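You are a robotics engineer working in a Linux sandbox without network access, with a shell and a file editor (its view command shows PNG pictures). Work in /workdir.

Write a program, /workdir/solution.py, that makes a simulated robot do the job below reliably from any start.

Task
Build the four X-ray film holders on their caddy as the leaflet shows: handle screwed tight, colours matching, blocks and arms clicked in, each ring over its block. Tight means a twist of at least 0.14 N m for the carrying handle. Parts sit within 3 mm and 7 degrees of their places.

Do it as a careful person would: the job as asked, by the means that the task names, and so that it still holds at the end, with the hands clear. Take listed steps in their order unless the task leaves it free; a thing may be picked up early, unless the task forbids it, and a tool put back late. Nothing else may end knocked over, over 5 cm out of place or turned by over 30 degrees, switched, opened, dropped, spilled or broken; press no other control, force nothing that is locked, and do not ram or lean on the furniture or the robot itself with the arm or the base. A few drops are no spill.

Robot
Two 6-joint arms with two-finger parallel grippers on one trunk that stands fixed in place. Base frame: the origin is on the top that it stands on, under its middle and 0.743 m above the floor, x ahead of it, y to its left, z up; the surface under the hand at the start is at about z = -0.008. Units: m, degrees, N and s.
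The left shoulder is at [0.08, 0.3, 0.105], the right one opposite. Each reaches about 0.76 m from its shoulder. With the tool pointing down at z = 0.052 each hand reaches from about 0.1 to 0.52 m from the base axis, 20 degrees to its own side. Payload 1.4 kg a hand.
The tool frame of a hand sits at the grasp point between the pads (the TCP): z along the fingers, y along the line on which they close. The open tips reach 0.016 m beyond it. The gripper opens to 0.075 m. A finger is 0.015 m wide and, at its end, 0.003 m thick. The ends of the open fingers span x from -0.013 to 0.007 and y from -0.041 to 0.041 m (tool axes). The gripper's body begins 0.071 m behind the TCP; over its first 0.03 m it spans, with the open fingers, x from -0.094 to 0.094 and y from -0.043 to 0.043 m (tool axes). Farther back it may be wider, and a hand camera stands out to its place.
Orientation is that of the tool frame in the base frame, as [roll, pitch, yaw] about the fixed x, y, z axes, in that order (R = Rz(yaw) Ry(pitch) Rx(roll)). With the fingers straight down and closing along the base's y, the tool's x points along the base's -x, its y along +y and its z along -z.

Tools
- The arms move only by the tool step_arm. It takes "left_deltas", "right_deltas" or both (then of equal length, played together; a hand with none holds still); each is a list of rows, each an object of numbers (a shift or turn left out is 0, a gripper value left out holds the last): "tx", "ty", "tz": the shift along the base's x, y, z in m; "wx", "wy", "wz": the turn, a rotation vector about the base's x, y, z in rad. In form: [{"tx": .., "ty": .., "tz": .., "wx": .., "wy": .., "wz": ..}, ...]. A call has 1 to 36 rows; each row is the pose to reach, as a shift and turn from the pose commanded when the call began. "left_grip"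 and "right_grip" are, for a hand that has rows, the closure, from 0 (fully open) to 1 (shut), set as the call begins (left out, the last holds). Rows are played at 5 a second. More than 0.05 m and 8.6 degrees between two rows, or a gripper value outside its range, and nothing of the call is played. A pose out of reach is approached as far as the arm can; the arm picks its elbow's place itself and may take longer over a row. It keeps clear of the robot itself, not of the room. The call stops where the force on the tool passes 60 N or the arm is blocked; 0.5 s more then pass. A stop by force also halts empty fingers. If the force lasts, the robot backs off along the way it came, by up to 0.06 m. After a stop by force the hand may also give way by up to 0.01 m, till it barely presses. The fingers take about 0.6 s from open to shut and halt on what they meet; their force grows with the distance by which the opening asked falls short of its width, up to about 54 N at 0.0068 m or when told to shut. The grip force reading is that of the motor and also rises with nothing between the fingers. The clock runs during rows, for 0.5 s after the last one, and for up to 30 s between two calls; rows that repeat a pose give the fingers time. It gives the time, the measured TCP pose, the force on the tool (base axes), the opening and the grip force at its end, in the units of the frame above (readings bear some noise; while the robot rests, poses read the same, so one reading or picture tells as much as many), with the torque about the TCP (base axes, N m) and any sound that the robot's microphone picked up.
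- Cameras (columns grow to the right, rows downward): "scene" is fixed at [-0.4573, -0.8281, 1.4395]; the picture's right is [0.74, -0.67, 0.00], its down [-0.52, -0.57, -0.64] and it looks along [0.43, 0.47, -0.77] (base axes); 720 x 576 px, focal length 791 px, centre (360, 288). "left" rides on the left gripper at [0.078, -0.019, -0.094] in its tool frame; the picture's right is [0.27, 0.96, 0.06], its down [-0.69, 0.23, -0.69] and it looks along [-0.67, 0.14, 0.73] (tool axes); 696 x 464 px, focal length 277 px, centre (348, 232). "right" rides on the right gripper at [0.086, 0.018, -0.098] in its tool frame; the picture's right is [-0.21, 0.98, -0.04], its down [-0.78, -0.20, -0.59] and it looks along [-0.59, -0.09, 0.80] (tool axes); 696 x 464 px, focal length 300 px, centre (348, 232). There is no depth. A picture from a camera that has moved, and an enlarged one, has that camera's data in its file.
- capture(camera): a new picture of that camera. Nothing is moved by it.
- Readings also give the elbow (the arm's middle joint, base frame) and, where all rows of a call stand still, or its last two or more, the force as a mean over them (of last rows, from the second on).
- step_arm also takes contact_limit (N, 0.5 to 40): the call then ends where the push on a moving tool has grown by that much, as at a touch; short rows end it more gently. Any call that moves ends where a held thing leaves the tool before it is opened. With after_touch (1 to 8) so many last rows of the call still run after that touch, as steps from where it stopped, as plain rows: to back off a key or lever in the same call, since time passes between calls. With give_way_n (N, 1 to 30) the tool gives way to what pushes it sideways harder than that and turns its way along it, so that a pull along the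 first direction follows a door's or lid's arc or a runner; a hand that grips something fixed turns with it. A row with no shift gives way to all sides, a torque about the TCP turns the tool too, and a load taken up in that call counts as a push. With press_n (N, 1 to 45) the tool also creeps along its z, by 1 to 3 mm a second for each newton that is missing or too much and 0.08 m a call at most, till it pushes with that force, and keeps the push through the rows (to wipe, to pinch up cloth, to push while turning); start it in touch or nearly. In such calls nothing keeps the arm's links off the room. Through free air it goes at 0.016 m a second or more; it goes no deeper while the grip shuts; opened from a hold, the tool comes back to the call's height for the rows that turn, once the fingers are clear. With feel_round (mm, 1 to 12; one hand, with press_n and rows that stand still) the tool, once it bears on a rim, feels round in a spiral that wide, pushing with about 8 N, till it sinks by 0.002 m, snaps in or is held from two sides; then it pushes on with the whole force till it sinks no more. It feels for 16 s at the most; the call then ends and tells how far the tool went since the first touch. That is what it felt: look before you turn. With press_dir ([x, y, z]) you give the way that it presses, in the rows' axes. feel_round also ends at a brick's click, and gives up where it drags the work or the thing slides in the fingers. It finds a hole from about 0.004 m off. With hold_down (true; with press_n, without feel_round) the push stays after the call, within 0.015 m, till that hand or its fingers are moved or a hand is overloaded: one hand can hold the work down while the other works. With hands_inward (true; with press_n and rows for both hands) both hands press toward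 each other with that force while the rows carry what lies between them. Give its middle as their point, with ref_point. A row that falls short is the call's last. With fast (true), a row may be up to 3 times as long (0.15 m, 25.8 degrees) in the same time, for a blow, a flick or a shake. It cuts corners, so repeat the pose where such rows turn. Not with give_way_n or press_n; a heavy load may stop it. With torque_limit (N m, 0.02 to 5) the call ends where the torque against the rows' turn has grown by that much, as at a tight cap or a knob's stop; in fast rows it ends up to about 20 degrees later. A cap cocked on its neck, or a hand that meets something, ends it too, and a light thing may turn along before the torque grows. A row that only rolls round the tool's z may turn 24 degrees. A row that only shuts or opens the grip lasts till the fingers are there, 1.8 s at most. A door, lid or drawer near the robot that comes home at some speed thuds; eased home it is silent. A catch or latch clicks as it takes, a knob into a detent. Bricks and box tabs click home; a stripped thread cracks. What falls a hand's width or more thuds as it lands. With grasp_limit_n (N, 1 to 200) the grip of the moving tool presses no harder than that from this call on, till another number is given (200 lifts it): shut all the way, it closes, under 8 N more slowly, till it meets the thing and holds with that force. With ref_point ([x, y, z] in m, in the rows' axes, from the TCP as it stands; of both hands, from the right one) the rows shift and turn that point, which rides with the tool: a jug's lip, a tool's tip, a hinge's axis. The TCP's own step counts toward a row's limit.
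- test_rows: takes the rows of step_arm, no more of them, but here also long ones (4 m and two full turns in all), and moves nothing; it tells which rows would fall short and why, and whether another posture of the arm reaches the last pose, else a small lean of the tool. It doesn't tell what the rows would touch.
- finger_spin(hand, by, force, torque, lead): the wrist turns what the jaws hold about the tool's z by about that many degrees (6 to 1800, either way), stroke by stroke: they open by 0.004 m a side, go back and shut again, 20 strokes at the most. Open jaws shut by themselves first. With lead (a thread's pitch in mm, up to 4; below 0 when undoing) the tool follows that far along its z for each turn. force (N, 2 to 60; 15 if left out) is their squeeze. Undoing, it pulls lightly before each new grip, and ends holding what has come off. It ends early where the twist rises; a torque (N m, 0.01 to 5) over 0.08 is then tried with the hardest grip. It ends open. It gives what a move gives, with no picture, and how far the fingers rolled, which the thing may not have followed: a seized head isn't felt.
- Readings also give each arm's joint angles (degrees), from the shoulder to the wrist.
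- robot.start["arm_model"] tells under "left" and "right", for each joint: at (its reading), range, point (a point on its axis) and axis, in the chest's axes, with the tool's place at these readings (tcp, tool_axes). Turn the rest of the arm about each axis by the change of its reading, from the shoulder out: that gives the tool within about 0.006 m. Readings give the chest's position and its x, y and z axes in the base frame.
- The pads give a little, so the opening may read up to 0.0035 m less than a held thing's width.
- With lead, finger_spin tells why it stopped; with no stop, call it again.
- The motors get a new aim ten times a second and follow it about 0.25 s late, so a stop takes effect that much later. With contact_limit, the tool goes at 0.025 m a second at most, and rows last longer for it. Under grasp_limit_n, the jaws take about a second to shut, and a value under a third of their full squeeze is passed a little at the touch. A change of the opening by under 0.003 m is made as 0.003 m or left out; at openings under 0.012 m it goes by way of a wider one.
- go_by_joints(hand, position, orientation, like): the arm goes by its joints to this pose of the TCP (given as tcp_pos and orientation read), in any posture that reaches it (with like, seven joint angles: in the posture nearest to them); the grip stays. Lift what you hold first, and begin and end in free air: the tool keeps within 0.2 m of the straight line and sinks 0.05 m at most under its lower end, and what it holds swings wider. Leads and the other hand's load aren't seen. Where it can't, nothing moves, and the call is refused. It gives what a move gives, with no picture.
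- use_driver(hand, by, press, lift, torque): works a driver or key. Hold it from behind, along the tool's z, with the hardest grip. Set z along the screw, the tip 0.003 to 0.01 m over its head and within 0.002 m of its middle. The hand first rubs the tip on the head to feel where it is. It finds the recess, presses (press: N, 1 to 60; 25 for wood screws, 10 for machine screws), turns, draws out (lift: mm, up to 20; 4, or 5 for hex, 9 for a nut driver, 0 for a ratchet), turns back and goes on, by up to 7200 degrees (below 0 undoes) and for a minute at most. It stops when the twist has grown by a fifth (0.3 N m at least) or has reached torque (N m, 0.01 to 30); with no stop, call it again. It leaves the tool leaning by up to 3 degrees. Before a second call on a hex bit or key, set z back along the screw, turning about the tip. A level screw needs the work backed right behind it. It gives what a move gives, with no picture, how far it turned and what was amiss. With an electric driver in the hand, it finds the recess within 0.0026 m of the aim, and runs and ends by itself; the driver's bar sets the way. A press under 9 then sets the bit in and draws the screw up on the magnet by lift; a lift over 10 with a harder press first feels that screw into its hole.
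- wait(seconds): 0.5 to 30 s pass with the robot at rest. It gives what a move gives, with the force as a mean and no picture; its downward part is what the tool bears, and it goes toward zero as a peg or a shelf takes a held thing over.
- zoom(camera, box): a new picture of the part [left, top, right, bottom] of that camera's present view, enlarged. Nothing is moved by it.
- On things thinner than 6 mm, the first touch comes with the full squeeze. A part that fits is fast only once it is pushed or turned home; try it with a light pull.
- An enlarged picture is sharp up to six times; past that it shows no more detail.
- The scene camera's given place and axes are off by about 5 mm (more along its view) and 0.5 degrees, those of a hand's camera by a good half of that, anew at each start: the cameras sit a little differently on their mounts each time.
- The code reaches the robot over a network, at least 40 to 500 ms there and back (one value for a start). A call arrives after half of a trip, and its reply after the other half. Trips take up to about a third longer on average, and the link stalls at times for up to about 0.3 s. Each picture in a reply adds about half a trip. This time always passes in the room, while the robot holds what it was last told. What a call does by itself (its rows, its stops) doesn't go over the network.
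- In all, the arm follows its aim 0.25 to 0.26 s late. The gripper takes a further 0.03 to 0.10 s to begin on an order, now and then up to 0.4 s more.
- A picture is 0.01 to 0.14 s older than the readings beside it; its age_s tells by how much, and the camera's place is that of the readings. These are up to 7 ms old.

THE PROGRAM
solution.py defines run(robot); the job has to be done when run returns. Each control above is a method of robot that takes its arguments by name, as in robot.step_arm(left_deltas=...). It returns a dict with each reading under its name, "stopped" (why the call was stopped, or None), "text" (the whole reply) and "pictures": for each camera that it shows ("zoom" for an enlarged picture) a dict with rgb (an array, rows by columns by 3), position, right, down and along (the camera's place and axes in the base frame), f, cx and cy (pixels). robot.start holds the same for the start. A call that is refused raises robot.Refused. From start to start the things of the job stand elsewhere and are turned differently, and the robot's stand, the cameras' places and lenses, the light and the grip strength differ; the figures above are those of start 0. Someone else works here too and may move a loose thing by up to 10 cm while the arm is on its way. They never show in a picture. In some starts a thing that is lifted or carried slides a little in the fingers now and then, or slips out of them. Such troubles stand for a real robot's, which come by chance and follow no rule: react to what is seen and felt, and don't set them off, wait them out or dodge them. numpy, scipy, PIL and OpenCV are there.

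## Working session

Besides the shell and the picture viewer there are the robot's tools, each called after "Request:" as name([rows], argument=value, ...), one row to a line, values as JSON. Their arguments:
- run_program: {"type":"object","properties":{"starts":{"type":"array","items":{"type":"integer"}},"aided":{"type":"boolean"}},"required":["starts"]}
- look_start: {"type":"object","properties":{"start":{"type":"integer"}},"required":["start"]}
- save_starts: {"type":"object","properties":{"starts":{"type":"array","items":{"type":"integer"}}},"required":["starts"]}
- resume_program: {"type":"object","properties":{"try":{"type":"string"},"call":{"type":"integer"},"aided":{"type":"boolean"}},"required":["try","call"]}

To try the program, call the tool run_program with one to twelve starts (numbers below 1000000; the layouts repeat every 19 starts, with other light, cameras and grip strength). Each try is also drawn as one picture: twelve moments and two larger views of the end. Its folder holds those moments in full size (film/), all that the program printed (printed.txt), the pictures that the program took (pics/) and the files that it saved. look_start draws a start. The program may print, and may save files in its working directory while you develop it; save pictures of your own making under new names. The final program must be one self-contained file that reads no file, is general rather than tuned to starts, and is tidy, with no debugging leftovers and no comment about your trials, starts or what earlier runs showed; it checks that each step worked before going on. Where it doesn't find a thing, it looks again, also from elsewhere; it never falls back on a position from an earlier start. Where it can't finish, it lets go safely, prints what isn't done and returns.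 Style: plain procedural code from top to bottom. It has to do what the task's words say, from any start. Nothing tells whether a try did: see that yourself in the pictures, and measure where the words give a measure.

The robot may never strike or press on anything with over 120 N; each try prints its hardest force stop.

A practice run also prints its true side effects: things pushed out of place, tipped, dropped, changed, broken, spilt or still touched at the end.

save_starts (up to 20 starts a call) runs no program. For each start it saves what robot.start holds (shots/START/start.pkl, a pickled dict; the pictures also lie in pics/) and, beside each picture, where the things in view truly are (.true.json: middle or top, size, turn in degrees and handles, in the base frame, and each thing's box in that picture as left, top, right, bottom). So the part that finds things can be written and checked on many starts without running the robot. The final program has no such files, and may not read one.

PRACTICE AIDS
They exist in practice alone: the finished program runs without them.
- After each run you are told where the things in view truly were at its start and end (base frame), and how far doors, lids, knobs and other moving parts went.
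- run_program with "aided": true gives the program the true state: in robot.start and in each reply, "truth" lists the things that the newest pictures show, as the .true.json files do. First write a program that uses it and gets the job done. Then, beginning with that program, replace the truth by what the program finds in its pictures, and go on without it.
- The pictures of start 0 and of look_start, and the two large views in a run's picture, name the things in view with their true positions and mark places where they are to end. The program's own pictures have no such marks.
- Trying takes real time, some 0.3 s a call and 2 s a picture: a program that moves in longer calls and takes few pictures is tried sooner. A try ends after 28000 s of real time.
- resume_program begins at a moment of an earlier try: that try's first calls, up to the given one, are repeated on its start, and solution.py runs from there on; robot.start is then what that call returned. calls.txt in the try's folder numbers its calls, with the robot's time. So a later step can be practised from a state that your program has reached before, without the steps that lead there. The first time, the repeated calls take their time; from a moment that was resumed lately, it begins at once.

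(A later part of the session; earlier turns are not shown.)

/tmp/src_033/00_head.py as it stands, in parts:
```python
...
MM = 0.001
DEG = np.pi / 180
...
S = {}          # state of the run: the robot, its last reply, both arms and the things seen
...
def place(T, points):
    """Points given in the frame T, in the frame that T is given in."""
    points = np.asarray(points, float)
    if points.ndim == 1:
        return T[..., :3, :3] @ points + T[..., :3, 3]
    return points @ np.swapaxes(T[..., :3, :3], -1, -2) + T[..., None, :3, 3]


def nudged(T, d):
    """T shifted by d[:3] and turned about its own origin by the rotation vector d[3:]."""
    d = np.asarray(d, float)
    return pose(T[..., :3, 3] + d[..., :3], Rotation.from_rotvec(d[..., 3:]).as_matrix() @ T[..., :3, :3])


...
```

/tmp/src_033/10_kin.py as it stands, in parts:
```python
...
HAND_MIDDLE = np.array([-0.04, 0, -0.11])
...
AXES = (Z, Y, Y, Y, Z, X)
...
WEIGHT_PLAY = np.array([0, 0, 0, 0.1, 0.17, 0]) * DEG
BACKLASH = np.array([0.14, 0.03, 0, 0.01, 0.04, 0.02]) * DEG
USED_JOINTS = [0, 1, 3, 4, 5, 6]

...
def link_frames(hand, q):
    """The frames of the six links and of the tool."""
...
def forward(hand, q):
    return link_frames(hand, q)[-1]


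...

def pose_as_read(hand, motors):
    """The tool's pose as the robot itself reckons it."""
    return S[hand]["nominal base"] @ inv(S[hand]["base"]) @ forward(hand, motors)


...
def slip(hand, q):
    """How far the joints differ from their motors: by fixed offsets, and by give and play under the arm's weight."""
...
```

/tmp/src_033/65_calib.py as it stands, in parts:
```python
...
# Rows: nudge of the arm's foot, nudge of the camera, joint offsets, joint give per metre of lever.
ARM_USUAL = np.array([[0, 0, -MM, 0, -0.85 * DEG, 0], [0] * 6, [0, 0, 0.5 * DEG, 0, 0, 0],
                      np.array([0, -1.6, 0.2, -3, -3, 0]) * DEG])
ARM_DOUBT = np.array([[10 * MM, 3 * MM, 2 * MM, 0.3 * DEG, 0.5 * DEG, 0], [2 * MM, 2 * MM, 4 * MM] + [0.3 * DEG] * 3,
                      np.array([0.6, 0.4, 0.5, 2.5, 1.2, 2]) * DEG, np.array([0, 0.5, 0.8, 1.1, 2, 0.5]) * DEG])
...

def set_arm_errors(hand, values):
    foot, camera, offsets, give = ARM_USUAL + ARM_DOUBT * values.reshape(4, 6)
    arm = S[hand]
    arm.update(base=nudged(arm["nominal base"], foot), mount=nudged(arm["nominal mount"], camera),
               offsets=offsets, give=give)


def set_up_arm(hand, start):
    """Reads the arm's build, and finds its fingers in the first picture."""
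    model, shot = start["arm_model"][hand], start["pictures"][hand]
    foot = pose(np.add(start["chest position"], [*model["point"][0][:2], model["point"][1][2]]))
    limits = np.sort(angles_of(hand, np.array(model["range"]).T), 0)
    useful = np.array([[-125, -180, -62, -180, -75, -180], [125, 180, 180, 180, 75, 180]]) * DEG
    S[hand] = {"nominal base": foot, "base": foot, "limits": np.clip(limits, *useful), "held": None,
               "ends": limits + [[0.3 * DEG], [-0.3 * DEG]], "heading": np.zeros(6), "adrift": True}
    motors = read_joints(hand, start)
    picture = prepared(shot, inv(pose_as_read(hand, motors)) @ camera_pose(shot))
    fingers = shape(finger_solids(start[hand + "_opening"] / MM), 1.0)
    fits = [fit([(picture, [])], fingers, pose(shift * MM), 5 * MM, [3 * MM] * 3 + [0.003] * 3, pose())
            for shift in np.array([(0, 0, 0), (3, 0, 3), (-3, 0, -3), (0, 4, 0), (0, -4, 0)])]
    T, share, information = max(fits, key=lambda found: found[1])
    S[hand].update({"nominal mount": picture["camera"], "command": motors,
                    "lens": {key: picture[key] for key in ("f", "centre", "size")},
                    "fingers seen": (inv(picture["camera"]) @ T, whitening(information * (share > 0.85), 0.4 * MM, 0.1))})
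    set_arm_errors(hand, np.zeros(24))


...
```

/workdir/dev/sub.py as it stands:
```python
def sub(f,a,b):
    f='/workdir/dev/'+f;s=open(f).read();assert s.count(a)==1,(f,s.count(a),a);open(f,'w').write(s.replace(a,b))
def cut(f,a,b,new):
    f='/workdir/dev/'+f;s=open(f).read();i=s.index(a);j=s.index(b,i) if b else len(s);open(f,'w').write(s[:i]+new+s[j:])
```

```bash
cd /workdir/dev && cat src/00_head.py src/40_room.py src/50_motion.py
```

```text
"""Builds the four X-ray film holders on their caddy, in the order of the leaflet."""
import itertools
import re

import cv2
import numpy as np
from scipy.optimize import least_squares
from scipy.spatial import ConvexHull
from scipy.spatial.transform import Rotation

HANDS = ("left", "right")
OTHER = {"left": "right", "right": "left"}
ORDER = ("handle", "green block", "red block", "yellow block", "blue block", "yellow arm", "blue arm", "green arm", "red arm",
         "yellow ring", "blue ring", "green ring", "red ring")
MM = 0.001
DEG = np.pi / 180
X, Y, Z = np.eye(3)

DICE = np.random.default_rng(0)
S = {}          # state of the run: the robot, its last reply, both arms and the things seen


class Setback(Exception):
    """A step did not work; the part has to be looked for and tried anew."""


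# ---------------------------------------------------------------- poses

def unit(v):
    return v / np.linalg.norm(v, axis=-1, keepdims=True)


def pose(p=(0, 0, 0), R=np.eye(3)):
    p, R = np.asarray(p, float), np.asarray(R, float)
    T = np.zeros(np.broadcast_shapes(p.shape[:-1], R.shape[:-2]) + (4, 4))
    T[..., :3, :3], T[..., :3, 3], T[..., 3, 3] = R, p, 1
    return T


def turn(axis, angle):
    """Pose (or stack of poses) that turns about a unit axis through the origin."""
    a = np.asarray(angle, float)[..., None, None]
    K = np.zeros((4, 4))
    K[:3, :3] = [[0, -axis[2], axis[1]], [axis[2], 0, -axis[0]], [-axis[1], axis[0], 0]]
    return np.eye(4) + np.sin(a) * K + (1 - np.cos(a)) * (K @ K)


def inv(T):
    Rt = np.swapaxes(T[..., :3, :3], -1, -2)
    return pose(-(Rt @ T[..., :3, 3:])[..., 0], Rt)


def place(T, points):
    """Points given in the frame T, in the frame that T is given in."""
    points = np.asarray(points, float)
    if points.ndim == 1:
        return T[..., :3, :3] @ points + T[..., :3, 3]
    return points @ np.swapaxes(T[..., :3, :3], -1, -2) + T[..., None, :3, 3]


def nudged(T, d):
    """T shifted by d[:3] and turned about its own origin by the rotation vector d[3:]."""
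    d = np.asarray(d, float)
    return pose(T[..., :3, 3] + d[..., :3], Rotation.from_rotvec(d[..., 3:]).as_matrix() @ T[..., :3, :3])


def offset(T, origin):
    """The nudge that takes origin to T."""
    R = T[..., :3, :3] @ np.swapaxes(origin[..., :3, :3], -1, -2)
    w = Rotation.from_matrix(R.reshape(-1, 3, 3)).as_rotvec().reshape(R.shape[:-1])
    return np.concatenate([T[..., :3, 3] - origin[..., :3, 3], w], -1)


def raised(T, height):
    return pose(np.multiply.outer(height, Z)) @ T


def norm(v):
    return np.linalg.norm(v, axis=-1)


# ---------------------------------------------------------------- the room

FAR = 30 * MM           # gaps are not told apart beyond this
TRAVEL_GAP = 10 * MM


def add_thing(name, body, T, **facts):
    S["things"][name] = dict(name=name, body=body, T=T, **facts)
    return S["things"][name]


def arm_bulk(hand, q=None):
    frames = link_frames(hand, S[hand]["q"] if q is None else q)
    return [(body, frames[k]) for k, body in LINK_BULK.items()]


def standing(skip=()):
    """Body and pose of everything whose place is known."""
    return [(t["body"], t["T"]) for t in S["things"].values() if t["T"] is not None and t["name"] not in skip]


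def gaps_to(obstacles, centres, radii):
    """The least gap between each set of balls and the obstacles."""
    least = np.full(len(centres), FAR)
    flat, radii = centres.reshape(-1, 3), np.broadcast_to(radii, centres.shape[:2]).ravel()
    order = np.argsort(flat[:, 2] - radii)
    flat, radii, owner = flat[order], radii[order], order // centres.shape[1]
    bottoms = flat[:, 2] - radii
    for body, T in obstacles:
        count = np.searchsorted(bottoms, place(T, body["points"])[:, 2].max() + FAR)
        apart = flat[:count] - place(T, body["middle"])
        near = np.flatnonzero(np.einsum("nc,nc->n", apart, apart) < (body["radius"] + radii[:count] + FAR) ** 2)
        if len(near):
            local = place(inv(T), flat[near]).astype(np.float32)
            gap = np.full(len(near), np.inf)
            for low, high in zip(body["low"].astype(np.float32), body["high"].astype(np.float32)):
                out = np.maximum(low - local, local - high)
                beyond = np.maximum(out, 0)
                deepest = np.maximum(np.maximum(out[:, 0], out[:, 1]), out[:, 2])
                gap = np.minimum(gap, np.sqrt(np.einsum("nc,nc->n", beyond, beyond)) + np.minimum(deepest, 0))
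            np.minimum.at(least, owner[near], gap - radii[near])
    return least


def tool_balls(hand, opening, load=None):
    """The hand's balls, the larger the farther they lie from the fingertips, and those of a load (body, pose)."""
    balls = hand_balls(hand, opening)
    balls[:, 3] += 0.03 * norm(balls[:, :3] - 0.01 * Z)
    if load is not None:
        carried = body_balls(load[0])
        balls = np.r_[balls, np.c_[place(load[1], carried[:, :3]), carried[:, 3] + 5 * MM]]
    return balls


def clearance(hand, q, balls, obstacles):
    """For each posture, the least gap between the arm and the obstacles or its own upper arm."""
    if len(q) > 500:
        return np.concatenate([clearance(hand, q[i:i + 500], balls, obstacles) for i in range(0, len(q), 500)])
    frames = link_frames(hand, q)
    parts = [(k, b + [0, 0, 0, 8 * MM]) for k, b in LINK_BALLS.items()] + [(6, balls)]
    centres = np.concatenate([place(frames[k], b[:, :3]) for k, b in parts], 1)
    gaps = gaps_to(obstacles, centres, np.concatenate([b[:, 3] for _, b in parts]))
    by_arm = place(inv(frames[1]) @ frames[6], balls[:, :3])
    by_arm[..., 2] -= np.clip(by_arm[..., 2], 0, UPPER_ARM)
    return np.minimum(gaps, (norm(by_arm) - balls[:, 3]).min(-1, initial=1) - 0.039)


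def postures(hand, T):
    """Joint angles for tool poses, and how much room each leaves to the joints' ends and to a straight elbow."""
    q = inverse(hand, T)
    return q, joint_room(hand, q - S[hand]["offsets"])


def effort(a, b):
    """About the seconds that a move between two postures takes."""
    return norm((a - b) * [2.2, 2.0, 1.6, 1.4, 1.4, 1.3])


def floor_under(points, skip=()):
    """The height of the table, the board or the caddy under each point."""
    height = np.full(len(points), -1.0)
    for name in {"table", "board", "caddy"} - set(skip):
        body, T = S["things"][name]["body"], S["things"][name]["T"]
        local = place(inv(T), points)[:, :2]
        over = ((local > body["low"][0, :2]) & (local < body["high"][0, :2])).all(1)
        height = np.where(over, np.maximum(height, T[2, 3]), height)
    return height


def route(hand, goal, balls, obstacles):
    """Postures to pass on a clear way to the goal, or None."""
    start = S[hand]["q"]
    ends = np.minimum(clearance(hand, np.array([start, goal]), balls, obstacles) - 1.5 * MM, TRAVEL_GAP)

    def clear(a, b):
        a, b = np.broadcast_arrays(np.atleast_2d(a), np.atleast_2d(b))
        good = np.ones(len(a), bool)
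        for spacing in (0.5, 0.07):
            legs = [np.linspace(a[i], b[i], int(effort(a[i], b[i]) / spacing) + 3)[1:-1] for i in np.flatnonzero(good)]
            if legs:
                q, leg = np.concatenate(legs), np.repeat(np.flatnonzero(good), [len(l) for l in legs])
                need = np.minimum(ends[0] + 0.02 * effort(q, start), ends[1] + 0.02 * effort(q, goal))
                good[leg[clearance(hand, q, balls, obstacles) < np.minimum(need, TRAVEL_GAP + 4 * MM)]] = False
        return good

    if clear(start, goal)[0]:
        return [goal]
    trees = [[[start]], [[goal]]]
    for spread in (0.15, 0.3, 0.15, 0.5, 0.3, 0.7):
        for tree, other in (trees, trees[::-1]):
            stems = [tree[i] for i in DICE.integers(len(tree), size=60)]
            roots = np.array([stem[-1] for stem in stems])
            lifted = inverse(hand, raised(forward(hand, roots), DICE.uniform(0.01, 0.1, 60)))
            lifted = np.where(np.isnan(lifted).any(1, keepdims=True), roots - [0, 0.1, 0.1, 0.15, 0, 0], lifted)
            pull = DICE.uniform(-0.5, 0.8, (60, 1)).clip(0) * (other[0][0] - roots)
            tips = lifted + pull + spread * DICE.uniform(0, 1, (60, 1)) * DICE.normal([0, -0.5, -0.5, -0.5, 0, 0], 1, (60, 6))
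            usable = np.flatnonzero(joint_room(hand, tips - S[hand]["offsets"]) > 0)[:30]
            tree += [stems[i] + [tips[i]] for i in usable[clear(roots[usable], tips[usable])]]
        ways = [a + b[::-1] for a in trees[0] for b in trees[1]]
        joints = [(a[-1], b[-1]) for a in trees[0] for b in trees[1]]
        lengths = np.array([effort(np.array(w[1:]), np.array(w[:-1])).sum() + 0.2 * len(w) for w in ways])
        order = np.argsort(lengths * DICE.uniform(1, 1 + spread, len(ways)))
        for batch in (order[:12], order[12:60]):
            if len(batch):
                open_ways = batch[clear(*np.array([joints[i] for i in batch]).swapaxes(0, 1))]
                if len(open_ways):
                    return ways[min(open_ways, key=lambda i: lengths[i])][1:]
    return None


# ---------------------------------------------------------------- moving

SHUT, FULL_OPENING = 0.1 * MM, 75 * MM


def listen(reply):
    S["clicked"] |= any(word in (reply.get("heard") or "") for word in ("snap", "click"))
    return reply


def read_arms(reply):
    S["reply"] = listen(reply)
    for hand in HANDS:
        arm = S[hand]
        arm["motors"] = read_joints(hand, reply)
        arm["q"] = arm["motors"] + slip(hand, arm["motors"]) - BACKLASH * arm["heading"]
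        arm["opening"] = reply[hand + "_opening"]


def tool_pose(hand):
    return forward(hand, S[hand]["q"])


def hold_still(hand):
    """Sets the command to where the arm is. Rows count from the command, so it has to be known."""
    arm, reply = S[hand], S["reply"]
    arm["command"] = arm["motors"]
    try:
        read_arms(S["robot"].go_by_joints(hand=hand, position=reply[hand + "_tcp_pos"],
                                          orientation=reply[hand + "_orientation"], like=reply[hand + "_joint angles"]))
        arm["adrift"] = bool(S["reply"]["stopped"])
    except S["robot"].Refused:
        arm["adrift"] = True


def play(hand, path, opening=None, **options):
    """Plays postures as rows. Tells whether they were played to their end."""
    arm = S[hand]
    path = np.array(path)
    path = np.r_[[arm["command"]], np.clip(path - slip(hand, path - slip(hand, path)), *arm["ends"])]
    moves = offset(pose_as_read(hand, path[1:]), pose_as_read(hand, path[:-1]))
    splits = np.maximum(norm(moves[:, :3]) / 0.045, norm(moves[:, 3:]) / (8.2 * DEG)).astype(int)
    path = np.concatenate([np.linspace(a, b, n + 2 + (n > 1))[1:] for a, b, n in zip(path, path[1:], splits)])
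    if opening is not None:
        options[hand + "_grip"] = float(np.clip(1 - opening / FULL_OPENING, 0, 1))
    for first in range(0, len(path), 36):
        piece = path[first:first + 36]
        rows = offset(pose_as_read(hand, piece), pose_as_read(hand, arm["command"]))
        for step in np.diff(np.r_[[arm["command"]], piece], axis=0):
            arm["heading"] = np.clip(arm["heading"] + step / (0.5 * DEG), -1, 1)
        options[hand + "_deltas"] = [dict(zip(("tx", "ty", "tz", "wx", "wy", "wz"), row)) for row in rows.tolist()]
        try:
            read_arms(S["robot"].step_arm(**options))
        except S["robot"].Refused as refusal:
            print("Refused:", refusal)
            return False
        arm["command"] = piece[-1]
        if S["reply"]["stopped"] or re.search(r"out of reach.*\b%d \(row" % len(piece), S["reply"]["text"]):
            S[OTHER[hand]].update(command=S[OTHER[hand]]["motors"], adrift=True)
            hold_still(hand)
            return False
    return True


def commanded(hand):
    return S[hand]["command"] + slip(hand, S[hand]["command"])


def paced(hand, corners, step):
    """Postures along a way from the commanded one, slowing toward each corner."""
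    path, a = [], commanded(hand)
    for b in corners:
        fine = np.linspace(a, b, 41)
        T = forward(hand, fine)
        moves = offset(T[1:], T[:-1])
        load = np.maximum(norm(moves[:, :3]) / step, norm(moves[:, 3:]) / (8 * DEG))
        load = np.r_[0, np.cumsum(np.maximum(load, np.abs(b - a).max() / 40 / (10 * DEG)))]
        marks = np.linspace(0, load[-1], int(load[-1]) + 2)[1:]
        marks = np.r_[0.4 * marks[0], marks[:-1], marks[-1] - 0.3 * marks[0], marks[-1]]
        path += [a + (b - a) * share for share in np.interp(marks, load, np.linspace(0, 1, 41))]
        a = b
    return path


def play_in_air(hand, path, opening=None):
    """Plays postures on which the arm is to touch nothing, so that the joints keep close behind their commands."""
    played = play(hand, path, opening)
    behind = (S[hand]["command"] - S[hand]["motors"]) / DEG
    if S[hand]["adrift"] or np.abs(behind).max() > 4 or behind[1] + behind[2] > 3.4:
        played &= S[hand]["adrift"]
        hold_still(hand)
    if not played:
        raise Setback("the %s arm did not get where it was sent" % hand)


def moving_balls(hand, opening=None):
    held = S[hand]["held"]
    return tool_balls(hand, S[hand]["opening"] if opening is None else opening, held and (held["body"], held["in_hand"]))


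def in_the_way(hand, skip=(), other_posture=None):
    return standing(skip) + arm_bulk(OTHER[hand], other_posture)


def way_out(T):
    """The direction in which the fingers leave a grasp: upward, along the pads."""
    return unit(Z - T[..., :3, 1] * T[..., 2:3, 1] * 0.999)


def back_off(hand, balls, least=0.0):
    """Lifts a hand, as far as it can, by the least height or until the balls on it have room. Tells whether they have."""
    T, heights = tool_pose(hand), np.arange(0, least + 5 * MM if least else 0.105, 6 * MM)
    q, room = postures(hand, pose(np.outer(heights, Z if S[hand]["held"] else way_out(T))) @ T)
    passing, gaps = (clearance(hand, np.nan_to_num(q), b, in_the_way(hand)) for b in (moving_balls(hand), balls))
    open_way = ((room > -DEG) & (passing > min(passing[0] - 3 * MM, 0))).cumprod()
    best = np.argmax(open_way + (heights if least else np.minimum(gaps, TRAVEL_GAP) - 0.03 * heights))
    if best:
        play(hand, q[:best + 1])
    return gaps[best] > 3 * MM


def travel(hand, goal, opening=None):
    """Goes to a posture through free air, and sets the fingers on the way."""
    openings = [None] if opening is None else np.linspace(S[hand]["opening"], opening, 3)
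    balls = np.concatenate([moving_balls(hand, between) for between in openings])
    cramped = not back_off(hand, balls) and opening is not None
    corners = None if cramped else route(hand, goal, balls, in_the_way(hand))
    if corners is None and effort(goal, resting_posture(hand)) > 0:
        park(hand)
        corners = route(hand, goal, balls, in_the_way(hand))
    if corners is None:
        raise Setback("no clear way for the %s arm" % hand)
    play_in_air(hand, paced(hand, corners, 0.035), opening)


def resting_posture(hand):
    return np.array([0.3 * np.sign(S[hand]["base"][1, 3]), -0.15, -0.15, 1.1, 0, 0])


def park(hand):
    if effort(S[hand]["q"], resting_posture(hand)) > 0.4:
        travel(hand, resting_posture(hand))
```

```bash
cd /workdir/dev && cat src/80_plan.py src/85_touch.py; grep -n "offsets\|slip(\|joint_room" src/*.py d_*.py dv.py
```

```text
# ---------------------------------------------------------------- planning the grasps

SPARE = 4.5 * MM        # between each open finger and the part
HOVER = 24 * MM
SWEEP = 85 * MM
REGRASP_COST = 2.0
LEAN_IN_STAND = 6 * DEG
TIPPED_AT_RELEASE = {"handle": [0], "block": [0, 12, 25, 36], "arm": [0, 0, 0, 30, 60], "ring": [0, 0, 0, 30, 60, 75]}
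ENTRY = {"handle": STUD_HIGH, "block": 4.8, "arm": PEG, "ring": ROD_TOP - COLLAR_TOP}
PINCHES = ((0.5, 3, 0), (1.5, 7, 0.1), (4, 9.5, 0.4), (-2, 9.5, 0.4))       # x and z on the pads, and a cost
KNOB, KNOB_PINCH = 124, np.array([-2, 0, -3])
HAND_CORNERS = np.c_[np.array([(7, 0, 12), (-4, 0, 12), (-93, 0, -55), (95, 0, -95)]) * MM, np.ones(4)]


def seat_on_caddy(kind, colour):
    """Where a part belongs, in the caddy's frame and in mm."""
    if kind == "handle":
        return pose()
    T = pose([*POCKET_AT * CORNER[colour], 0]) @ turn(Z, CORNER[colour][1] * 90 * DEG)
    return T @ pose({"block": (0, 0, 0), "arm": (POST_OUT, 0, POST_TOP),
                     "ring": (POST_OUT + CRANK, 0, POST_TOP + COLLAR_TOP)}[kind])


def seat_of(part):
    T = seat_on_caddy(part["kind"], part["colour"])
    return on_caddy(*T[:3, 3]) @ pose(R=T[:3, :3])


def entry_of(part):
    """How far a part goes down from where it first meets its seat."""
    return ENTRY[part["kind"]] * S["scale"] * MM


def nose_of(part):
    """The point of a part that meets its seat first."""
    return -Z * (part["kind"] == "arm") * PEG * S["scale"] * MM


def grip_sites(kind, colour):
    """Where a part can be held: point, turn of the closing line from y, width, cost, further cost of mounting it so."""
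    along_x, along_y, along_z = turn(Z, 90 * DEG), pose(), turn(X, 90 * DEG)
    if kind == "handle":
        return [((0, 0, KNOB), turn(Z, heading * DEG), 28, 0, 0) for heading in range(0, 180, 15)]
    if kind == "block":
        x, y = BLOCK_FOOT[colour]
        return [((POST_OUT, 0, 24), along_y, 20, 0, 0), ((POST_OUT, 0, 24), along_x, 13, 0, 0),
                ((0, 0, 2), along_y, y, 0.6, np.inf), ((0, 0, 2), along_x, x, 0.6, np.inf),
                ((POST_OUT, 0, POST_TOP / 2), along_z, POST_TOP, 0.3, np.inf)]
    if kind == "arm":
        collar = (CRANK, 0, COLLAR_TOP - 2.5)
        return [((0, 0, 9), along_y, 16, 0, 0), ((0, 0, 13), along_x, 14, 0.1, 0), (collar, along_y, 11, 0.3, 0.3),
                (collar, along_x, 11, 0.3, 0), ((21, 0, 2.5), along_z, 5, 0.7, np.inf)]
    wall = [((31 * np.sin(a) - POST_OUT - CRANK, -31 * np.cos(a), 4), turn(Z, a), 6, 0.6, np.inf)
            for a in np.arange(-180, 1, 45) * DEG]
    return [((0, 0, 8), along_y, 13.8, 0, 0), ((0, 0, 12), along_x, 13.8, 0.3, 0)] + wall


def make_grasps(part):
    """All ways to hold a part: the tool's poses in its frame, the widths, and the two costs."""
    rows = [(pose(np.array(point) * S["scale"] * MM) @ closing @ turn(Z, flip * DEG) @ turn(Y, lean * DEG)
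             @ pose([-x * MM, 0, -z * MM]), width * S["scale"] * MM, cost + loose, mounting)
            for point, closing, width, cost, mounting in grip_sites(part["kind"], part["colour"])
            for flip in (0, 180) for lean in np.arange(0, 360, 7.5)
            for x, z, loose in ([(KNOB_PINCH[0], KNOB_PINCH[2], 0.0)] if part["kind"] == "handle" else PINCHES)]
    return [np.array(column) for column in zip(*rows)]


def squeeze_cost(gap, least, ample):
    return np.where(gap < least, np.inf, np.clip((ample - gap) / (ample - least), 0, 1) ** 2)


def crowding(hand, q, opening, part, poses):
    """The cost of the hand's nearness to other things, and to the part at its poses, over the steps of each way."""
    balls = tool_balls(hand, opening)
    tips = balls[:, 2] > -16 * MM
    obstacles = in_the_way(hand, [part["name"]], resting_posture(OTHER[hand]))
    T = forward(hand, q)
    tip_gap = gaps_to(obstacles, place(T.reshape(-1, 4, 4), balls[tips, :3]), balls[tips, 3])
    arm_gap = clearance(hand, q.reshape(-1, 6), balls[~tips], obstacles)
    own = [] if part["T"] is None else [(part["body"], pose())]
    own_gap = gaps_to(own, place((inv(poses) @ T).reshape(-1, 4, 4), balls[:, :3]), balls[:, 3])
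    shut = hand_balls(hand, opening - 2 * SPARE + 3 * MM)
    pad_gap = gaps_to(own, place(inv(poses) @ T[0], shut[:, :3]), shut[:, 3])
    cost = (squeeze_cost(tip_gap, 0.2 * MM, 2.5 * MM) + 1.5 * squeeze_cost(arm_gap, MM, 12 * MM)
            + squeeze_cost(own_gap, 0.5 * MM, 3 * MM))
    return np.where(pad_gap > 0, cost.reshape(q.shape[:2]).max(0), np.inf)


def hold_costs(part, poses, lifts, wanted=True):
    """For poses of a part, the cost of each hand holding it there by each grasp; inf where that was not found possible."""
    grasps, widths, costs, _ = part["grasps"]
    total = np.full((len(poses), len(HANDS), len(grasps)), np.inf)
    heights = np.einsum("nc,gck->ngk", poses[:, 2], grasps)
    likely = ((heights[..., 2] < -0.25) & (np.abs(heights[..., 1]) < 0.65)
              & ((heights @ HAND_CORNERS.T).min(-1) > S["things"]["table"]["T"][2, 3]))
    for h, hand in enumerate(HANDS):
        i, g = DICE.permutation(np.argwhere(likely & np.broadcast_to(wanted, total.shape)[:, h]))[:20000].T
        T = poses[i] @ grasps[g]
        rise = np.broadcast_to(lifts, len(poses))[i, None] * way_out(T)
        q, room = postures(hand, pose(np.multiply.outer([0, 0.4, 1], rise)) @ T)
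        cost = costs[g] + squeeze_cost(room.min(0), 3 * DEG, 12 * DEG) + 0.4 * (1 + T[:, 2, 2]) + 3 * T[:, 2, 1] ** 2
        reached = np.flatnonzero(np.isfinite(cost))[:1500]
        for width in np.unique(widths[g[reached]]):
            k = reached[widths[g[reached]] == width]
            total[i[k], h, g[k]] = cost[k] + crowding(hand, q[:, k], width + 2 * SPARE, part, poses[i[k]])
    return total


def blindness(part):
    """For each hand and grasp, the cost of how badly the camera sees the held part, its nose and the work under it."""
    kind, in_hand, costs = part["kind"], inv(part["grasps"][0]), []
    under = {"handle": -50, "block": 35, "arm": 50, "ring": 70}[kind] * MM
    points = place(in_hand, nose_of(part) - np.outer([0, under], Z))
    fingers = [(shape(finger_solids(11), 1.0, 1.0), pose(), 0.0)]
    for hand in HANDS:
        view, eye = dict(S[hand]["lens"], camera=S[hand]["mount"]), S[hand]["mount"][:3, 3]
        pixels = project(view, points)[0]
        nose, work = np.minimum(pixels, view["size"] - pixels).min(-1).T
        cost = np.minimum(2 * squeeze_cost(nose, 0, 50) + 4 * squeeze_cost(work, 30, 110), 5)
        if kind in ("arm", "handle"):
            cost += hidden(eye, points[:, 0], fingers)
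        else:
            slant = norm(np.cross(unit(place(in_hand, part["body"]["middle"]) - eye), in_hand[:, :3, 2]))
            cost += np.interp(slant, [0.15, 0.38], [2.5, 0])
        costs.append(cost)
    return np.array(costs) + part["grasps"][3]


def mounting_costs(part):
    seat = seat_of(part)
    costs = hold_costs(part, seat[None], entry_of(part) + HOVER)[0] + blindness(part)
    if part["kind"] == "block":
        costs += 2 * (1 + part["grasps"][0][:, 2, 2])
    if part["kind"] == "handle":
        turned = hold_costs(part, seat @ turn(Z, -np.arange(15, 181, 15) * DEG), entry_of(part), np.isfinite(costs))
        costs += 8 / (1 + np.isfinite(turned).cumprod(0).sum(0))
    return costs


def on_floor(part, spots, turns):
    T = pose(spots - place(turns, part["body"]["middle"])) @ turns
    return raised(T, floor_under(spots) - place(T, part["body"]["points"])[..., 2].min(1))


def stops_for(part, count):
    """Free places to put a part down on its way: poses of release and of rest, costs, and the names of the stands."""
    board, body = S["things"]["board"]["T"], part["body"]
    spots = DICE.uniform([0.09, -0.4, 0], [0.48, 0.4, 0], (count, 3)) + board[1, 3] * Y
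    spots[::3] = DICE.uniform([0.09, -0.15, 0], [0.25, 0.15, 0], spots[::3].shape)
    share = (part["sways"] + 10 * DEG) ** 2
    ways = DICE.choice(len(share), count, p=share / share.sum())
    lying, wobbly = part["lying"][ways], part["sways"][ways] < 17 * DEG
    tips = DICE.choice(TIPPED_AT_RELEASE[part["kind"]], count) * ~wobbly
    tips *= (tips * DEG < part["sways"][ways] - 5 * DEG) | (part["kind"] == "arm")
    quarters, spins = turn(Z, DICE.integers(4, size=count) * 90 * DEG), turn(Z, DICE.uniform(0, 2 * np.pi, count))
    release = on_floor(part, spots, spins @ turn(X, tips * DEG) @ quarters @ lying)
    rest = on_floor(part, spots, spins @ quarters @ lying)
    rim = spots[:, None] + 1.35 * (place(rest, body["points"]) - spots[:, None])
    level = np.ptp(floor_under(rim.reshape(-1, 3)).reshape(count, -1), axis=1) == 0
    level &= floor_under(spots) <= board[2, 3]
    balls = body_balls(body)
    free = gaps_to(standing([part["name"], "table", "board"]), place(rest, balls[:, :3]), balls[:, 3]) > (10 + tips / 4) * MM
    costs = tips / 30 + wobbly * 12 * DEG / part["sways"][ways]
    stops = [(release[k], rest[k], costs[k], "") for k in np.flatnonzero(level & free)]
    for name in [name for name in S["things"] if name.startswith("stand") and part["kind"] == "arm"]:
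        upright = S["things"][name]["T"] @ turn(Z, np.arange(4) * 90 * DEG)
        gaps = gaps_to(standing([part["name"], name, "table", "board"]), place(upright, balls[:, :3]), balls[:, 3])
        stops += 20 * [(T, T @ turn(Y, LEAN_IN_STAND), 0.5, name) for T in upright[gaps > 5 * MM]]
    return [np.array(column) for column in zip(*stops)]


def plan_move(part):
    """The first move on a part's best way to its seat: hand, grasp, width and stop (None for the seat). None if there is no way."""
    onward = mounting_costs(part)
    if part["kind"] == "handle":
        alike = part["T"] @ turn(Z, np.arange(0, 360, 15) * DEG)
        part["T"] = alike[(hold_costs(part, alike, HOVER, onward < onward.min() + 1.5) + onward).min((1, 2)).argmin()]
    first = hold_costs(part, part["T"][None], HOVER + entry_of(part) * (part["kind"] == "arm"))[0]
    for hand, grasp in part["failures"]:
        first[HANDS.index(hand)] += 0.2 + np.exp(-(norm(offset(part["grasps"][0], grasp)[:, 3:]) / (20 * DEG)) ** 2)
    if np.isinf(onward).all():
        raise Setback("the %s can't be held at its seat" % part["name"])
    if np.isinf(first).all():
        return None
    targets = np.full(onward.shape, None)
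    for stage in range(1, 6):
        if (first + onward).min() < first.min() + onward.min() + stage * (REGRASP_COST + 0.6):
            break
        release, rest, costs, stands = stops_for(part, 2000)
        lifts = HOVER + entry_of(part) * (stands != "")
        costs = costs + REGRASP_COST + (hold_costs(part, rest, lifts, np.isfinite(onward)) + onward).min((1, 2))
        useful = np.flatnonzero(np.isfinite(costs))
        for wanted in (np.isfinite(first), True) if len(useful) else ():
            puts = hold_costs(part, release[useful], lifts[useful], wanted) + costs[useful, None, None]
            puts[stands[useful] != ""] += blindness(part)
            for h, g in np.argwhere(puts.min(0) < onward):
                k = useful[puts[:, h, g].argmin()]
                onward[h, g], targets[h, g] = puts[:, h, g].min(), dict(release=release[k], rest=rest[k], stand=stands[k])
            if (first + onward).min() < first.min() + onward.min() + (stage + 1) * (REGRASP_COST + 0.6):
                break
    if np.isinf(first + onward).all():
        return None
    h, g = np.unravel_index((first + onward).argmin(), onward.shape)
    S["dev"] = (first[h, g], onward[h, g], first.min(), onward.min(), stage)
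    return HANDS[h], part["grasps"][0][g], part["grasps"][1][g], targets[h, g]


def plan_release(hand, part):
    """The poses of release and of rest at the handiest free place for a part as it is held now."""
    steady = dict(part, grasps=(inv(part["in_hand"])[None], np.array([part["width"] + 2 * MM]), np.zeros(1), None))
    anyhow = dict(steady, lying=pose(R=held_pose(hand)[None, :3, :3]), sways=np.array([DEG]))
    for held in (steady, anyhow):
        release, rest, costs, stands = stops_for(held, 6000)
        costs = costs + hold_costs(held, release, HOVER)[:, HANDS.index(hand), 0] + np.where(stands != "", np.inf, 0)
        if np.isfinite(costs).any():
            return release[costs.argmin()], rest[costs.argmin()]
    raise Setback("there is no place to put the %s down" % part["name"])


def plan_sweep(part, count=6000):
    """The hand, the tool's first pose and its way for sweeping a part with shut fingers to where it is easier to hold."""
    balls, others = body_balls(part["body"]), standing([part["name"], "table"])
    ways = SWEEP * turn(Z, np.arange(0, 360, 15) * DEG)[:, :3, 0]
    swept = pose(np.multiply.outer([0.15, 0.35, 0.55, 0.75], ways)) @ part["T"]
    free = np.min([gaps_to(others, place(T, balls[:, :3]), balls[:, 3]) for T in swept], 0)
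    handy = np.log1p(np.isfinite(hold_costs(part, swept[-1], HOVER)).sum((1, 2)))
    outward = norm(swept[-1, :, :2, 3] - [0.25, 0])
    k, heights = DICE.integers(len(ways), size=count), DICE.uniform(2 * MM, 14 * MM, count)
    tips = place(part["T"], balls[:, :3].mean(0)) - DICE.uniform(0, 0.65, (count, 1)) * ways[k]
    tips[:, 2] = place(part["T"], part["body"]["points"])[:, 2].min() + heights
    heading, lean, roll = DICE.uniform([0, 120, 0], [360, 180, 360], (count, 3)).T * DEG
    T = pose(tips) @ turn(Z, heading) @ turn(Y, lean) @ turn(Z, roll) @ pose(-FINGER[0, 0] * MM * Z)
    steps = pose([np.tile(1.5 * HOVER * Z, (count, 1)), *np.multiply.outer([0, 0.33, 0.67, 1], ways[k])]) @ T
    costs = np.full((len(HANDS), count), np.inf)
    for h, hand in enumerate(HANDS):
        q, room = postures(hand, steps)
        i = np.flatnonzero(room.min(0) > 3 * DEG)
        tool, obstacles = tool_balls(hand, 0), in_the_way(hand, [part["name"]], resting_posture(OTHER[hand]))
        gap = np.min([clearance(hand, step[i], tool, obstacles) for step in q], 0)
        own_gap = np.min([gaps_to([(part["body"], part["T"])], place(step[i], tool[:, :3]), tool[:, 3]) for step in steps[:2]], 0)
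        costs[h, i] = squeeze_cost(gap, -MM, 2 * MM) + squeeze_cost(own_gap, 2 * MM, 6 * MM) + own_gap / (20 * MM)
    costs += (2 * outward - handy + np.maximum(-free / MM - 2, 0))[k] + heights / (3 * MM)
    if np.isinf(costs).all():
        raise Setback("the %s can't be reached where it lies" % part["name"])
    h, i = np.unravel_index(costs.argmin(), costs.shape)
    return HANDS[h], T[i], ways[k[i]]


def plan_press(part):
    """The hand, the tool's pose in the part's frame and the fingers' edge for pressing on its top with shut fingers."""
    top = np.array((POST_OUT, 0, POST_TOP) if part["kind"] == "block" else (0, 0, 16)) * S["scale"] * MM
    headings, leans = np.array(list(itertools.product(range(0, 360, 10), (-24, -16, -8, 8, 16, 24, 32)))).T * DEG
    edges = np.where(leans[:, None] > 0, FINGER[0, 2] - 1, FINGER[0, 1] + 1) * X * MM + FINGER[0, 0] * Z * MM
    poses = pose(top) @ turn(Z, headings) @ turn(Y, np.pi - leans) @ pose(-edges)
    shut = dict(part, grasps=(raised(poses, 5 * MM), np.full(len(poses), -2 * SPARE), np.abs(leans), None))
    costs = hold_costs(shut, part["T"][None], HOVER)[0]
    if np.isinf(costs).all():
        raise Setback("the %s can't be pressed" % part["name"])
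    costs += [[0.5 * (effort(S[hand]["q"], resting_posture(hand)) < 0.4)] for hand in HANDS]
    h, k = np.unravel_index(costs.argmin(), costs.shape)
    return HANDS[h], poses[k], edges[k]


# ---------------------------------------------------------------- fine moves

RUN_UP = 18 * MM
EASING = (0.6, 1, 1, 0.7, 0.45, 0.3, 0.2, 0.1, 0)
SIDE_STEP = np.array([1.1, 0, 0, 0, 1.7, 1.7]) * DEG
DEAD_BAND = np.array([0.42, 0.2, 0.65, 0.55, 0.5, 0.35]) * DEG
STIFFNESS = np.array([80, 80, 80, 10, 10, 10])       # N m per radian


def reach(hand, T):
    q, room = postures(hand, T)
    if room.min() < -2 * DEG:
        raise Setback("the %s arm can't reach that far" % hand)
    return q


def run_up(hand, goal):
    """A joint step up and aside from a posture, to the side with the most room."""
    J = jacobian(hand, goal)
    steps = SIDE_STEP * np.array(list(itertools.product((1, -1), [0], [0], [0], (1, -1), (1, -1))))
    sway = norm(steps @ J[:3].T)
    steps = steps + np.linalg.solve(J, [0, 0, RUN_UP, 0, 0, 0])
    gaps = clearance(hand, goal + steps, tool_balls(hand, S[hand]["opening"]), in_the_way(hand))
    fits = joint_room(hand, goal + steps - S[hand]["offsets"]) > 0
    return steps[np.argmax(np.minimum(gaps, 8 * MM) - 0.3 * sway + fits)]


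def line_up(hand, T, point, tolerance, bias=None):
    """Comes down to a pose, with friction holding each joint on a known side, until a point of the tool is over its place."""
    goal = reach(hand, T)
    step = run_up(hand, goal)
    bias = np.zeros(6) if bias is None else bias
    for attempt in range(5):
        aim = goal + bias - DEAD_BAND * np.clip(step / DEG, -1, 1)
        play_in_air(hand, paced(hand, [aim + step], 0.012)[:-1] + [aim + share * step for share in EASING[1:]])
        miss = place(tool_pose(hand), point) - place(T, point)
        print("   line", miss * 1000, (aim - S[hand]["q"]) / DEG, step / DEG)
        bias += (goal - S[hand]["q"]) / (1.4 + 0.5 * attempt)
        if norm(miss[:2]) < tolerance * (1 + attempt / 4):
            break


def shift(hand, vector, step=3 * MM):
    """Moves the command along a straight line."""
    shares = np.linspace(0, 1, int(norm(vector) / step) + 2)[1:]
    shares = np.r_[shares[:-1], 1 - shares[0] / 2, 1]
    if not play(hand, reach(hand, pose(np.outer(shares, vector)) @ forward(hand, commanded(hand)))):
        raise Setback("the %s arm did not get where it was sent" % hand)


def set_jaws(hand, opening, **options):
    return play(hand, [commanded(hand)] * 2, opening, **options)


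def strain(hand, q, force, point):
    """How far the command has to lie from a posture for a point of the tool to push down with a force."""
    T = forward(hand, q)
    wrench = np.r_[-force * Z, np.cross(place(T, point) - T[:3, 3], -force * Z)]
    return jacobian(hand, q).T @ wrench / STIFFNESS


def push(hand, force, point, rows=6):
    """Pushes straight down on what the tool rests on."""
    aim = S[hand]["q"] + strain(hand, S[hand]["q"], force, point)
    return play(hand, list(np.linspace(commanded(hand), aim, rows + 1)[1:]) + [aim])


def press_home(hand, point, forces=(12, 22, 30, 37, 43, 48)):
    """Pushes harder and harder until a click is heard."""
    start = S[hand]["q"]
    for force in forces:
        if S["clicked"] or norm((tool_pose(hand) - forward(hand, start))[:3, 3]) > 22 * MM or not push(hand, force, point):
            break
        print("   push", force, offset(tool_pose(hand), forward(hand, start)) * U6, S["reply"][hand + "_wrist_force"])
    play(hand, np.linspace(commanded(hand), start, 6)[1:])


src/10_kin.py:55:def joint_room(hand, q):
src/10_kin.py:84:def slip(hand, q):
src/10_kin.py:85:    """How far the joints differ from their motors: by fixed offsets, and by give and play under the arm's weight."""
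src/10_kin.py:89:    return S[hand]["offsets"] + S[hand]["give"] * levers - WEIGHT_PLAY * np.tanh(levers / 0.01)
src/40_room.py:71:    return q, joint_room(hand, q - S[hand]["offsets"])
src/40_room.py:117:            usable = np.flatnonzero(joint_room(hand, tips - S[hand]["offsets"]) > 0)[:30]
src/50_motion.py:16:        arm["q"] = arm["motors"] + slip(hand, arm["motors"]) - BACKLASH * arm["heading"]
src/50_motion.py:40:    path = np.r_[[arm["command"]], np.clip(path - slip(hand, path - slip(hand, path)), *arm["ends"])]
src/50_motion.py:66:    return S[hand]["command"] + slip(hand, S[hand]["command"])
src/65_calib.py:3:# Rows: nudge of the arm's foot, nudge of the camera, joint offsets, joint give per metre of lever.
src/65_calib.py:18:    foot, camera, offsets, give = ARM_USUAL + ARM_DOUBT * values.reshape(4, 6)
src/65_calib.py:21:               offsets=offsets, give=give)
src/65_calib.py:66:                found = forward(hand, motors + slip(hand, motors)) @ S[hand]["mount"] @ seen
src/75_start.py:78:    q = seen["motors"] + slip(hand, seen["motors"])
src/85_touch.py:24:    fits = joint_room(hand, goal + steps - S[hand]["offsets"]) > 0
d_flip.py:7:        m=m*DEG;play(h,paced(h,[m+slip(h,m)],.035))
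d_x.py:23:            path=np.linspace(S[h]['command'],q[i]-slip(h,q[i]),13)[1:];rows=offset(pose_as_read(h,path),pose_as_read(h,S[h]['command']))
```

```bash
cd /workdir/dev && python3 - <<'EOF'
from sub import *
cut('src/10_kin.py','def joint_room(hand, q):','def pose_as_read', '''def twists(frames, point):
    """How a point of the tool shifts and turns with each joint."""
    at = place(frames[-1], point)
    axes = [F[..., :3, :3] @ a for F, a in zip(frames, AXES)]
    return np.stack([np.concatenate([np.cross(a, at - F[..., :3, 3]), a], -1) for F, a in zip(frames, axes)], -1)


def jacobian(hand, q):
    return twists(link_frames(hand, q), np.zeros(3))


''')
s=open('src/10_kin.py').read()
i=s.index('def slip(hand, q):')
s=s[:i]+'''def slip(hand, motors):
    """How far the joints differ from their motors: by offsets, by give and play under weight, and by the tool's drift."""
    arm, frames = S[hand], link_frames(hand, motors)
    levers, J = twists(frames, HAND_MIDDLE)[..., 2, :], twists(frames, np.zeros(3))
    Jt = np.swapaxes(J, -1, -2)
    drift = np.linalg.solve(Jt @ J + DRIFT_DAMPING ** 2 * np.eye(6), Jt[..., :3] @ arm["drift"][:, None])[..., 0]
    drift /= np.maximum(np.abs(drift).max(-1, keepdims=True) / MOST_DRIFT, 1)
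    return arm["offsets"] + arm["give"] * levers - WEIGHT_PLAY * np.tanh(levers / 0.01) + drift


def motors_for(hand, q, rounds=6):
    """The motors' angles that give a posture."""
    motors = q - S[hand]["offsets"]
    for _ in range(rounds):
        motors = q - slip(hand, motors)
    return motors


def joint_room(hand, q):
    """How far the motors are from their ends; negative where a posture can't be taken."""
    low, high = S[hand]["limits"]
    motors = motors_for(hand, q, 0)
    close = np.abs(np.minimum(motors - low, high - motors).min(-1)) < 2 * MOST_DRIFT
    motors[close] = motors_for(hand, q[close], 1)
    return np.nan_to_num(np.minimum(motors - low, high - motors).min(-1), nan=-1.0)


'''
open('src/10_kin.py','w').write(s)
sub('src/10_kin.py','USED_JOINTS = [0','DRIFT_DAMPING, MOST_DRIFT = 0.02, 0.15\nUSED_JOINTS = [0')
sub('src/40_room.py','joint_room(hand, q - S[hand]["offsets"])','joint_room(hand, q)')
sub('src/40_room.py','joint_room(hand, tips - S[hand]["offsets"])','joint_room(hand, tips)')
sub('src/85_touch.py','joint_room(hand, goal + steps - S[hand]["offsets"])','joint_room(hand, goal + steps)')
sub('src/50_motion.py','''    path = np.array(path)
    path = np.r_[[arm["command"]], np.clip(path - slip(hand, path - slip(hand, path)), *arm["ends"])]''','''    path = np.r_[[arm["command"]], np.clip(motors_for(hand, np.array(path)), *arm["ends"])]''')
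sub('src/65_calib.py',"# Rows: nudge of the arm's foot, nudge","# Rows: drift of the tool and tilt of the arm's foot, nudge")
sub('src/65_calib.py','[[0, 0, -MM, 0, -0.85 * DEG, 0]','[[0, 0, 0, 0, -0.85 * DEG, 0]')
sub('src/65_calib.py','[[10 * MM, 3 * MM, 2 * MM, 0.3','[[2 * MM, 1.5 * MM, 1.5 * MM, 0.3')
cut('src/65_calib.py','def set_arm_errors','def set_up_arm','''def set_arm_errors(hand, values):
    """Sets the arm's model from errors counted in units of their doubt. The drift counts from the first posture."""
    whole, camera, offsets, give = ARM_USUAL + ARM_DOUBT * values.reshape(4, 6)
    arm, first = S[hand], S[hand]["first motors"]
    arm.update(base=nudged(arm["nominal base"], np.r_[0, 0, 0, whole[3:]]), mount=nudged(arm["nominal mount"], camera),
               offsets=offsets, give=give, drift=np.zeros(3))
    arm["drift"] = whole[:3] + (pose_as_read(hand, first) - forward(hand, first + slip(hand, first)))[:3, 3]


''')
sub('src/65_calib.py','"command": motors,','"command": motors, "first motors": motors,')
EOF
head -c 300 src/20_shape.py | head -5; tail -c 200 /tmp/src_033/10_kin.py | cat -A | tail -3; cat mk fin dv.py | head -80
```

```text
# ---------------------------------------------------------------- shapes

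def box(xs, ys, zs, radius=0.0):
    """Corner points of a box, with its edges rounded by the radius."""
    corners = np.array(list(itertools.product(xs, ys, zs)), float)
    return S[hand]["offsets"] + S[hand]["give"] * levers - WEIGHT_PLAY * np.tanh(levers / 0.01)$
$
$
#!/bin/sh
cd /workdir/dev; if [ -n "$1" ]; then cat src/*.py d_common.py $1 d_tail.py > ../solution.py; else cat src/*.py > ../solution.py; fi; python3 -m py_compile ../solution.py
#!/usr/bin/env python3
# builds the final file (debug lines stripped) -> argv[1] (default /workdir/solution.py)
import glob,re,sys,ast,builtins
s=''.join(open(f).read().rstrip('\n')+'\n\n\n' for f in sorted(glob.glob('/workdir/dev/src/*.py'))).rstrip('\n')+'\n'
s=''.join(l for l in s.splitlines(True) if not re.match(r'\s*(print\("  |overlay\(|checkpoint\(|S\["dev"\])',l))
s=s.replace('print("SETBACK", setback)','print("Trying again because", setback)')
t=ast.parse(s)
for w in ('U6','gdesc','overlay','checkpoint','"dev"','open('): assert w not in s,w
loads={n.id for n in ast.walk(t) if isinstance(n,ast.Name) and isinstance(n.ctx,ast.Load)}
top={n.name for n in t.body if isinstance(n,(ast.FunctionDef,ast.ClassDef))}|{x.id for n in t.body if isinstance(n,ast.Assign) for g in n.targets for x in ast.walk(g) if isinstance(x,ast.Name)}|{(a.asname or a.name) for n in t.body if isinstance(n,(ast.Import,ast.ImportFrom)) for a in n.names}
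print('unused globals',top-loads-{'run'})
for f in t.body:
    if isinstance(f,ast.FunctionDef):
        st={n.id for n in ast.walk(f) if isinstance(n,ast.Name) and isinstance(n.ctx,ast.Store)}|{a.arg for a in ast.walk(f) if isinstance(a,ast.arg)}|{g.name for g in ast.walk(f) if isinstance(g,(ast.FunctionDef,ast.ExceptHandler)) and g is not f and g.name}
        ld={n.id for n in ast.walk(f) if isinstance(n,ast.Name) and isinstance(n.ctx,ast.Load)}
        if st-ld-{'_'}: print('unused in',f.name,st-ld-{'_'})
        if ld-st-top-set(dir(builtins)): print('UNDEFINED in',f.name,ld-st-top-set(dir(builtins)))
open(sys.argv[1] if len(sys.argv)>1 else '/workdir/solution.py','w').write(s);print(len(s.splitlines()),'lines, longest',max(map(len,s.splitlines())))
import glob,json,pickle,time,sys,os
for f in sorted(glob.glob('/workdir/dev/src/*.py')): exec(compile(open(f).read(),f,'exec'))
np.set_printoptions(precision=2,suppress=True,linewidth=200)
def load_png(f):
    j=json.load(open(f[:-4]+'.json'));j['rgb']=cv2.imread(f)[:,:,::-1].copy();return shot_pic(j)
def shot_pic(j,T=None):
    if T is None:
        R=Rotation.from_matrix(np.array([j['right'],j['down'],j['along']]).T).as_matrix();T=pose(j['position'],R)
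    p=prepared(j,T);p['rgb']=j['rgb'];return p
def draw(pic,items,screens=[],im=None):
    im=pic['rgb'][:,:,::-1].copy() if im is None else im
    for body,T in items:
        i,o,c=outline(pic,body,T,screens,2000)
        for u in project(pic,place(T,body['at'][i]))[0]: cv2.circle(im,(int(u[0]*8),int(u[1]*8)),8,(255,0,255),-1,cv2.LINE_AA,3)
    return im
def mont(ims,cols,out='/tmp/m.png',sc=1.0):
    ims=[cv2.resize(i,None,fx=sc,fy=sc,interpolation=cv2.INTER_AREA) for i in ims]
    H=max(i.shape[0] for i in ims);W=max(i.shape[1] for i in ims);rows=(len(ims)+cols-1)//cols
    M=np.zeros((rows*H,cols*W,3),np.uint8)
    for k,im in enumerate(ims): M[k//cols*H:k//cols*H+im.shape[0],k%cols*W:k%cols*W+im.shape[1]]=im
    cv2.imwrite(out,M)
def label(im,t):
    cv2.putText(im,t,(4,16),0,0.55,(0,0,0),3,cv2.LINE_AA);cv2.putText(im,t,(4,16),0,0.55,(0,255,255),1,cv2.LINE_AA);return im
def truth(start):
    d={}
    for c in ('scene','left','right'):
        for t in json.load(open(f'/workdir/shots/{start}/pics/000_{c}.true.json'))['things']: d[t['name']]=t
    return d
def fit_dims(build,par,free,obs,rounds=5,reach=1.2e-3,soft=3.0):
    """obs: list of dict(key,views,T,scale); build(par,key)->solids. Edge points follow the two nearest collinear corners."""
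    for it in range(rounds):
        n=len(free);Hs=np.eye(n)/soft**2;gs=np.zeros(n);res=[];cache={}
        for o in obs:
            k=(o['key'],o['scale'])
            if k not in cache:
                sol=build(par,o['key']);b=shape(sol,o['scale'])
                dc=np.array([(np.concatenate([np.asarray(p,float) for _,p in build({**par,f:par[f]+1e-3},o['key'])])*o['scale']*MM-b['points'])/1e-3 for f in free])
                D={};st=np.cumsum([0]+[len(c) for c in b['corners']])
                for P,t,w in zip(b['at'],b['along'],b['owner']):
                    c=b['corners'][w]-P;al=c@t;on=norm(np.cross(c,t))<1e-6
                    ia=np.argmin(np.where(on&(al>0),al,9));ib=np.argmin(np.where(on&(al<0),-al,9));u=-al[ib]/(al[ia]-al[ib])
                    D[P.tobytes()]=dc[:,st[w]+ia]*u+dc[:,st[w]+ib]*(1-u)
                cache[k]=b,D
            b,D=cache[k];o['body']=b
            doubt=o.get('doubt',[.02]*3+[.3]*3)
            o['T'],o['q'],_=fit(o['views'],b,o['T'],reach*(2 if it<2 else 1),doubt,o.get('prior'))
            A=[];r=[];W=[]
            for pic,scr in o['views']:
                e=edge_profiles(pic,b,o['T'],scr,reach*(2.5 if it<2 else 1))
                if not e: continue
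                gap,w,sl=edge_errors(e,o['T'],max(1.5,e['half']*(0.6 if it<rounds-2 else 0.3)))
                d=np.array([D[P.tobytes()] for P in e['points']])
                A.append(np.c_[sl,np.einsum('nc,nkc->nk',sl[:,:3]@o['T'][:3,:3],d)]);r.append(gap);W.append(w)
            A=np.concatenate(A);r=np.concatenate(r);W=np.concatenate(W);res.append(np.sqrt((W*r*r).sum()/W.sum()))
            H=A.T@(A*W[:,None]);g=A.T@(r*W);K=np.diag(1/np.array(doubt)**2);H[:6,:6]+=K
            if 'prior' in o: g[:6]-=K@offset(o['T'],o['prior'])
            Hi=np.linalg.inv(H[:6,:6]);Hs+=H[6:,6:]-H[6:,:6]@Hi@H[:6,6:];gs+=g[6:]-H[6:,:6]@Hi@g[:6]
        d=np.linalg.solve(Hs,gs)
        for f,x in zip(free,d): par[f]+=x
    sd=np.sqrt(np.diag(np.linalg.inv(Hs)))
```

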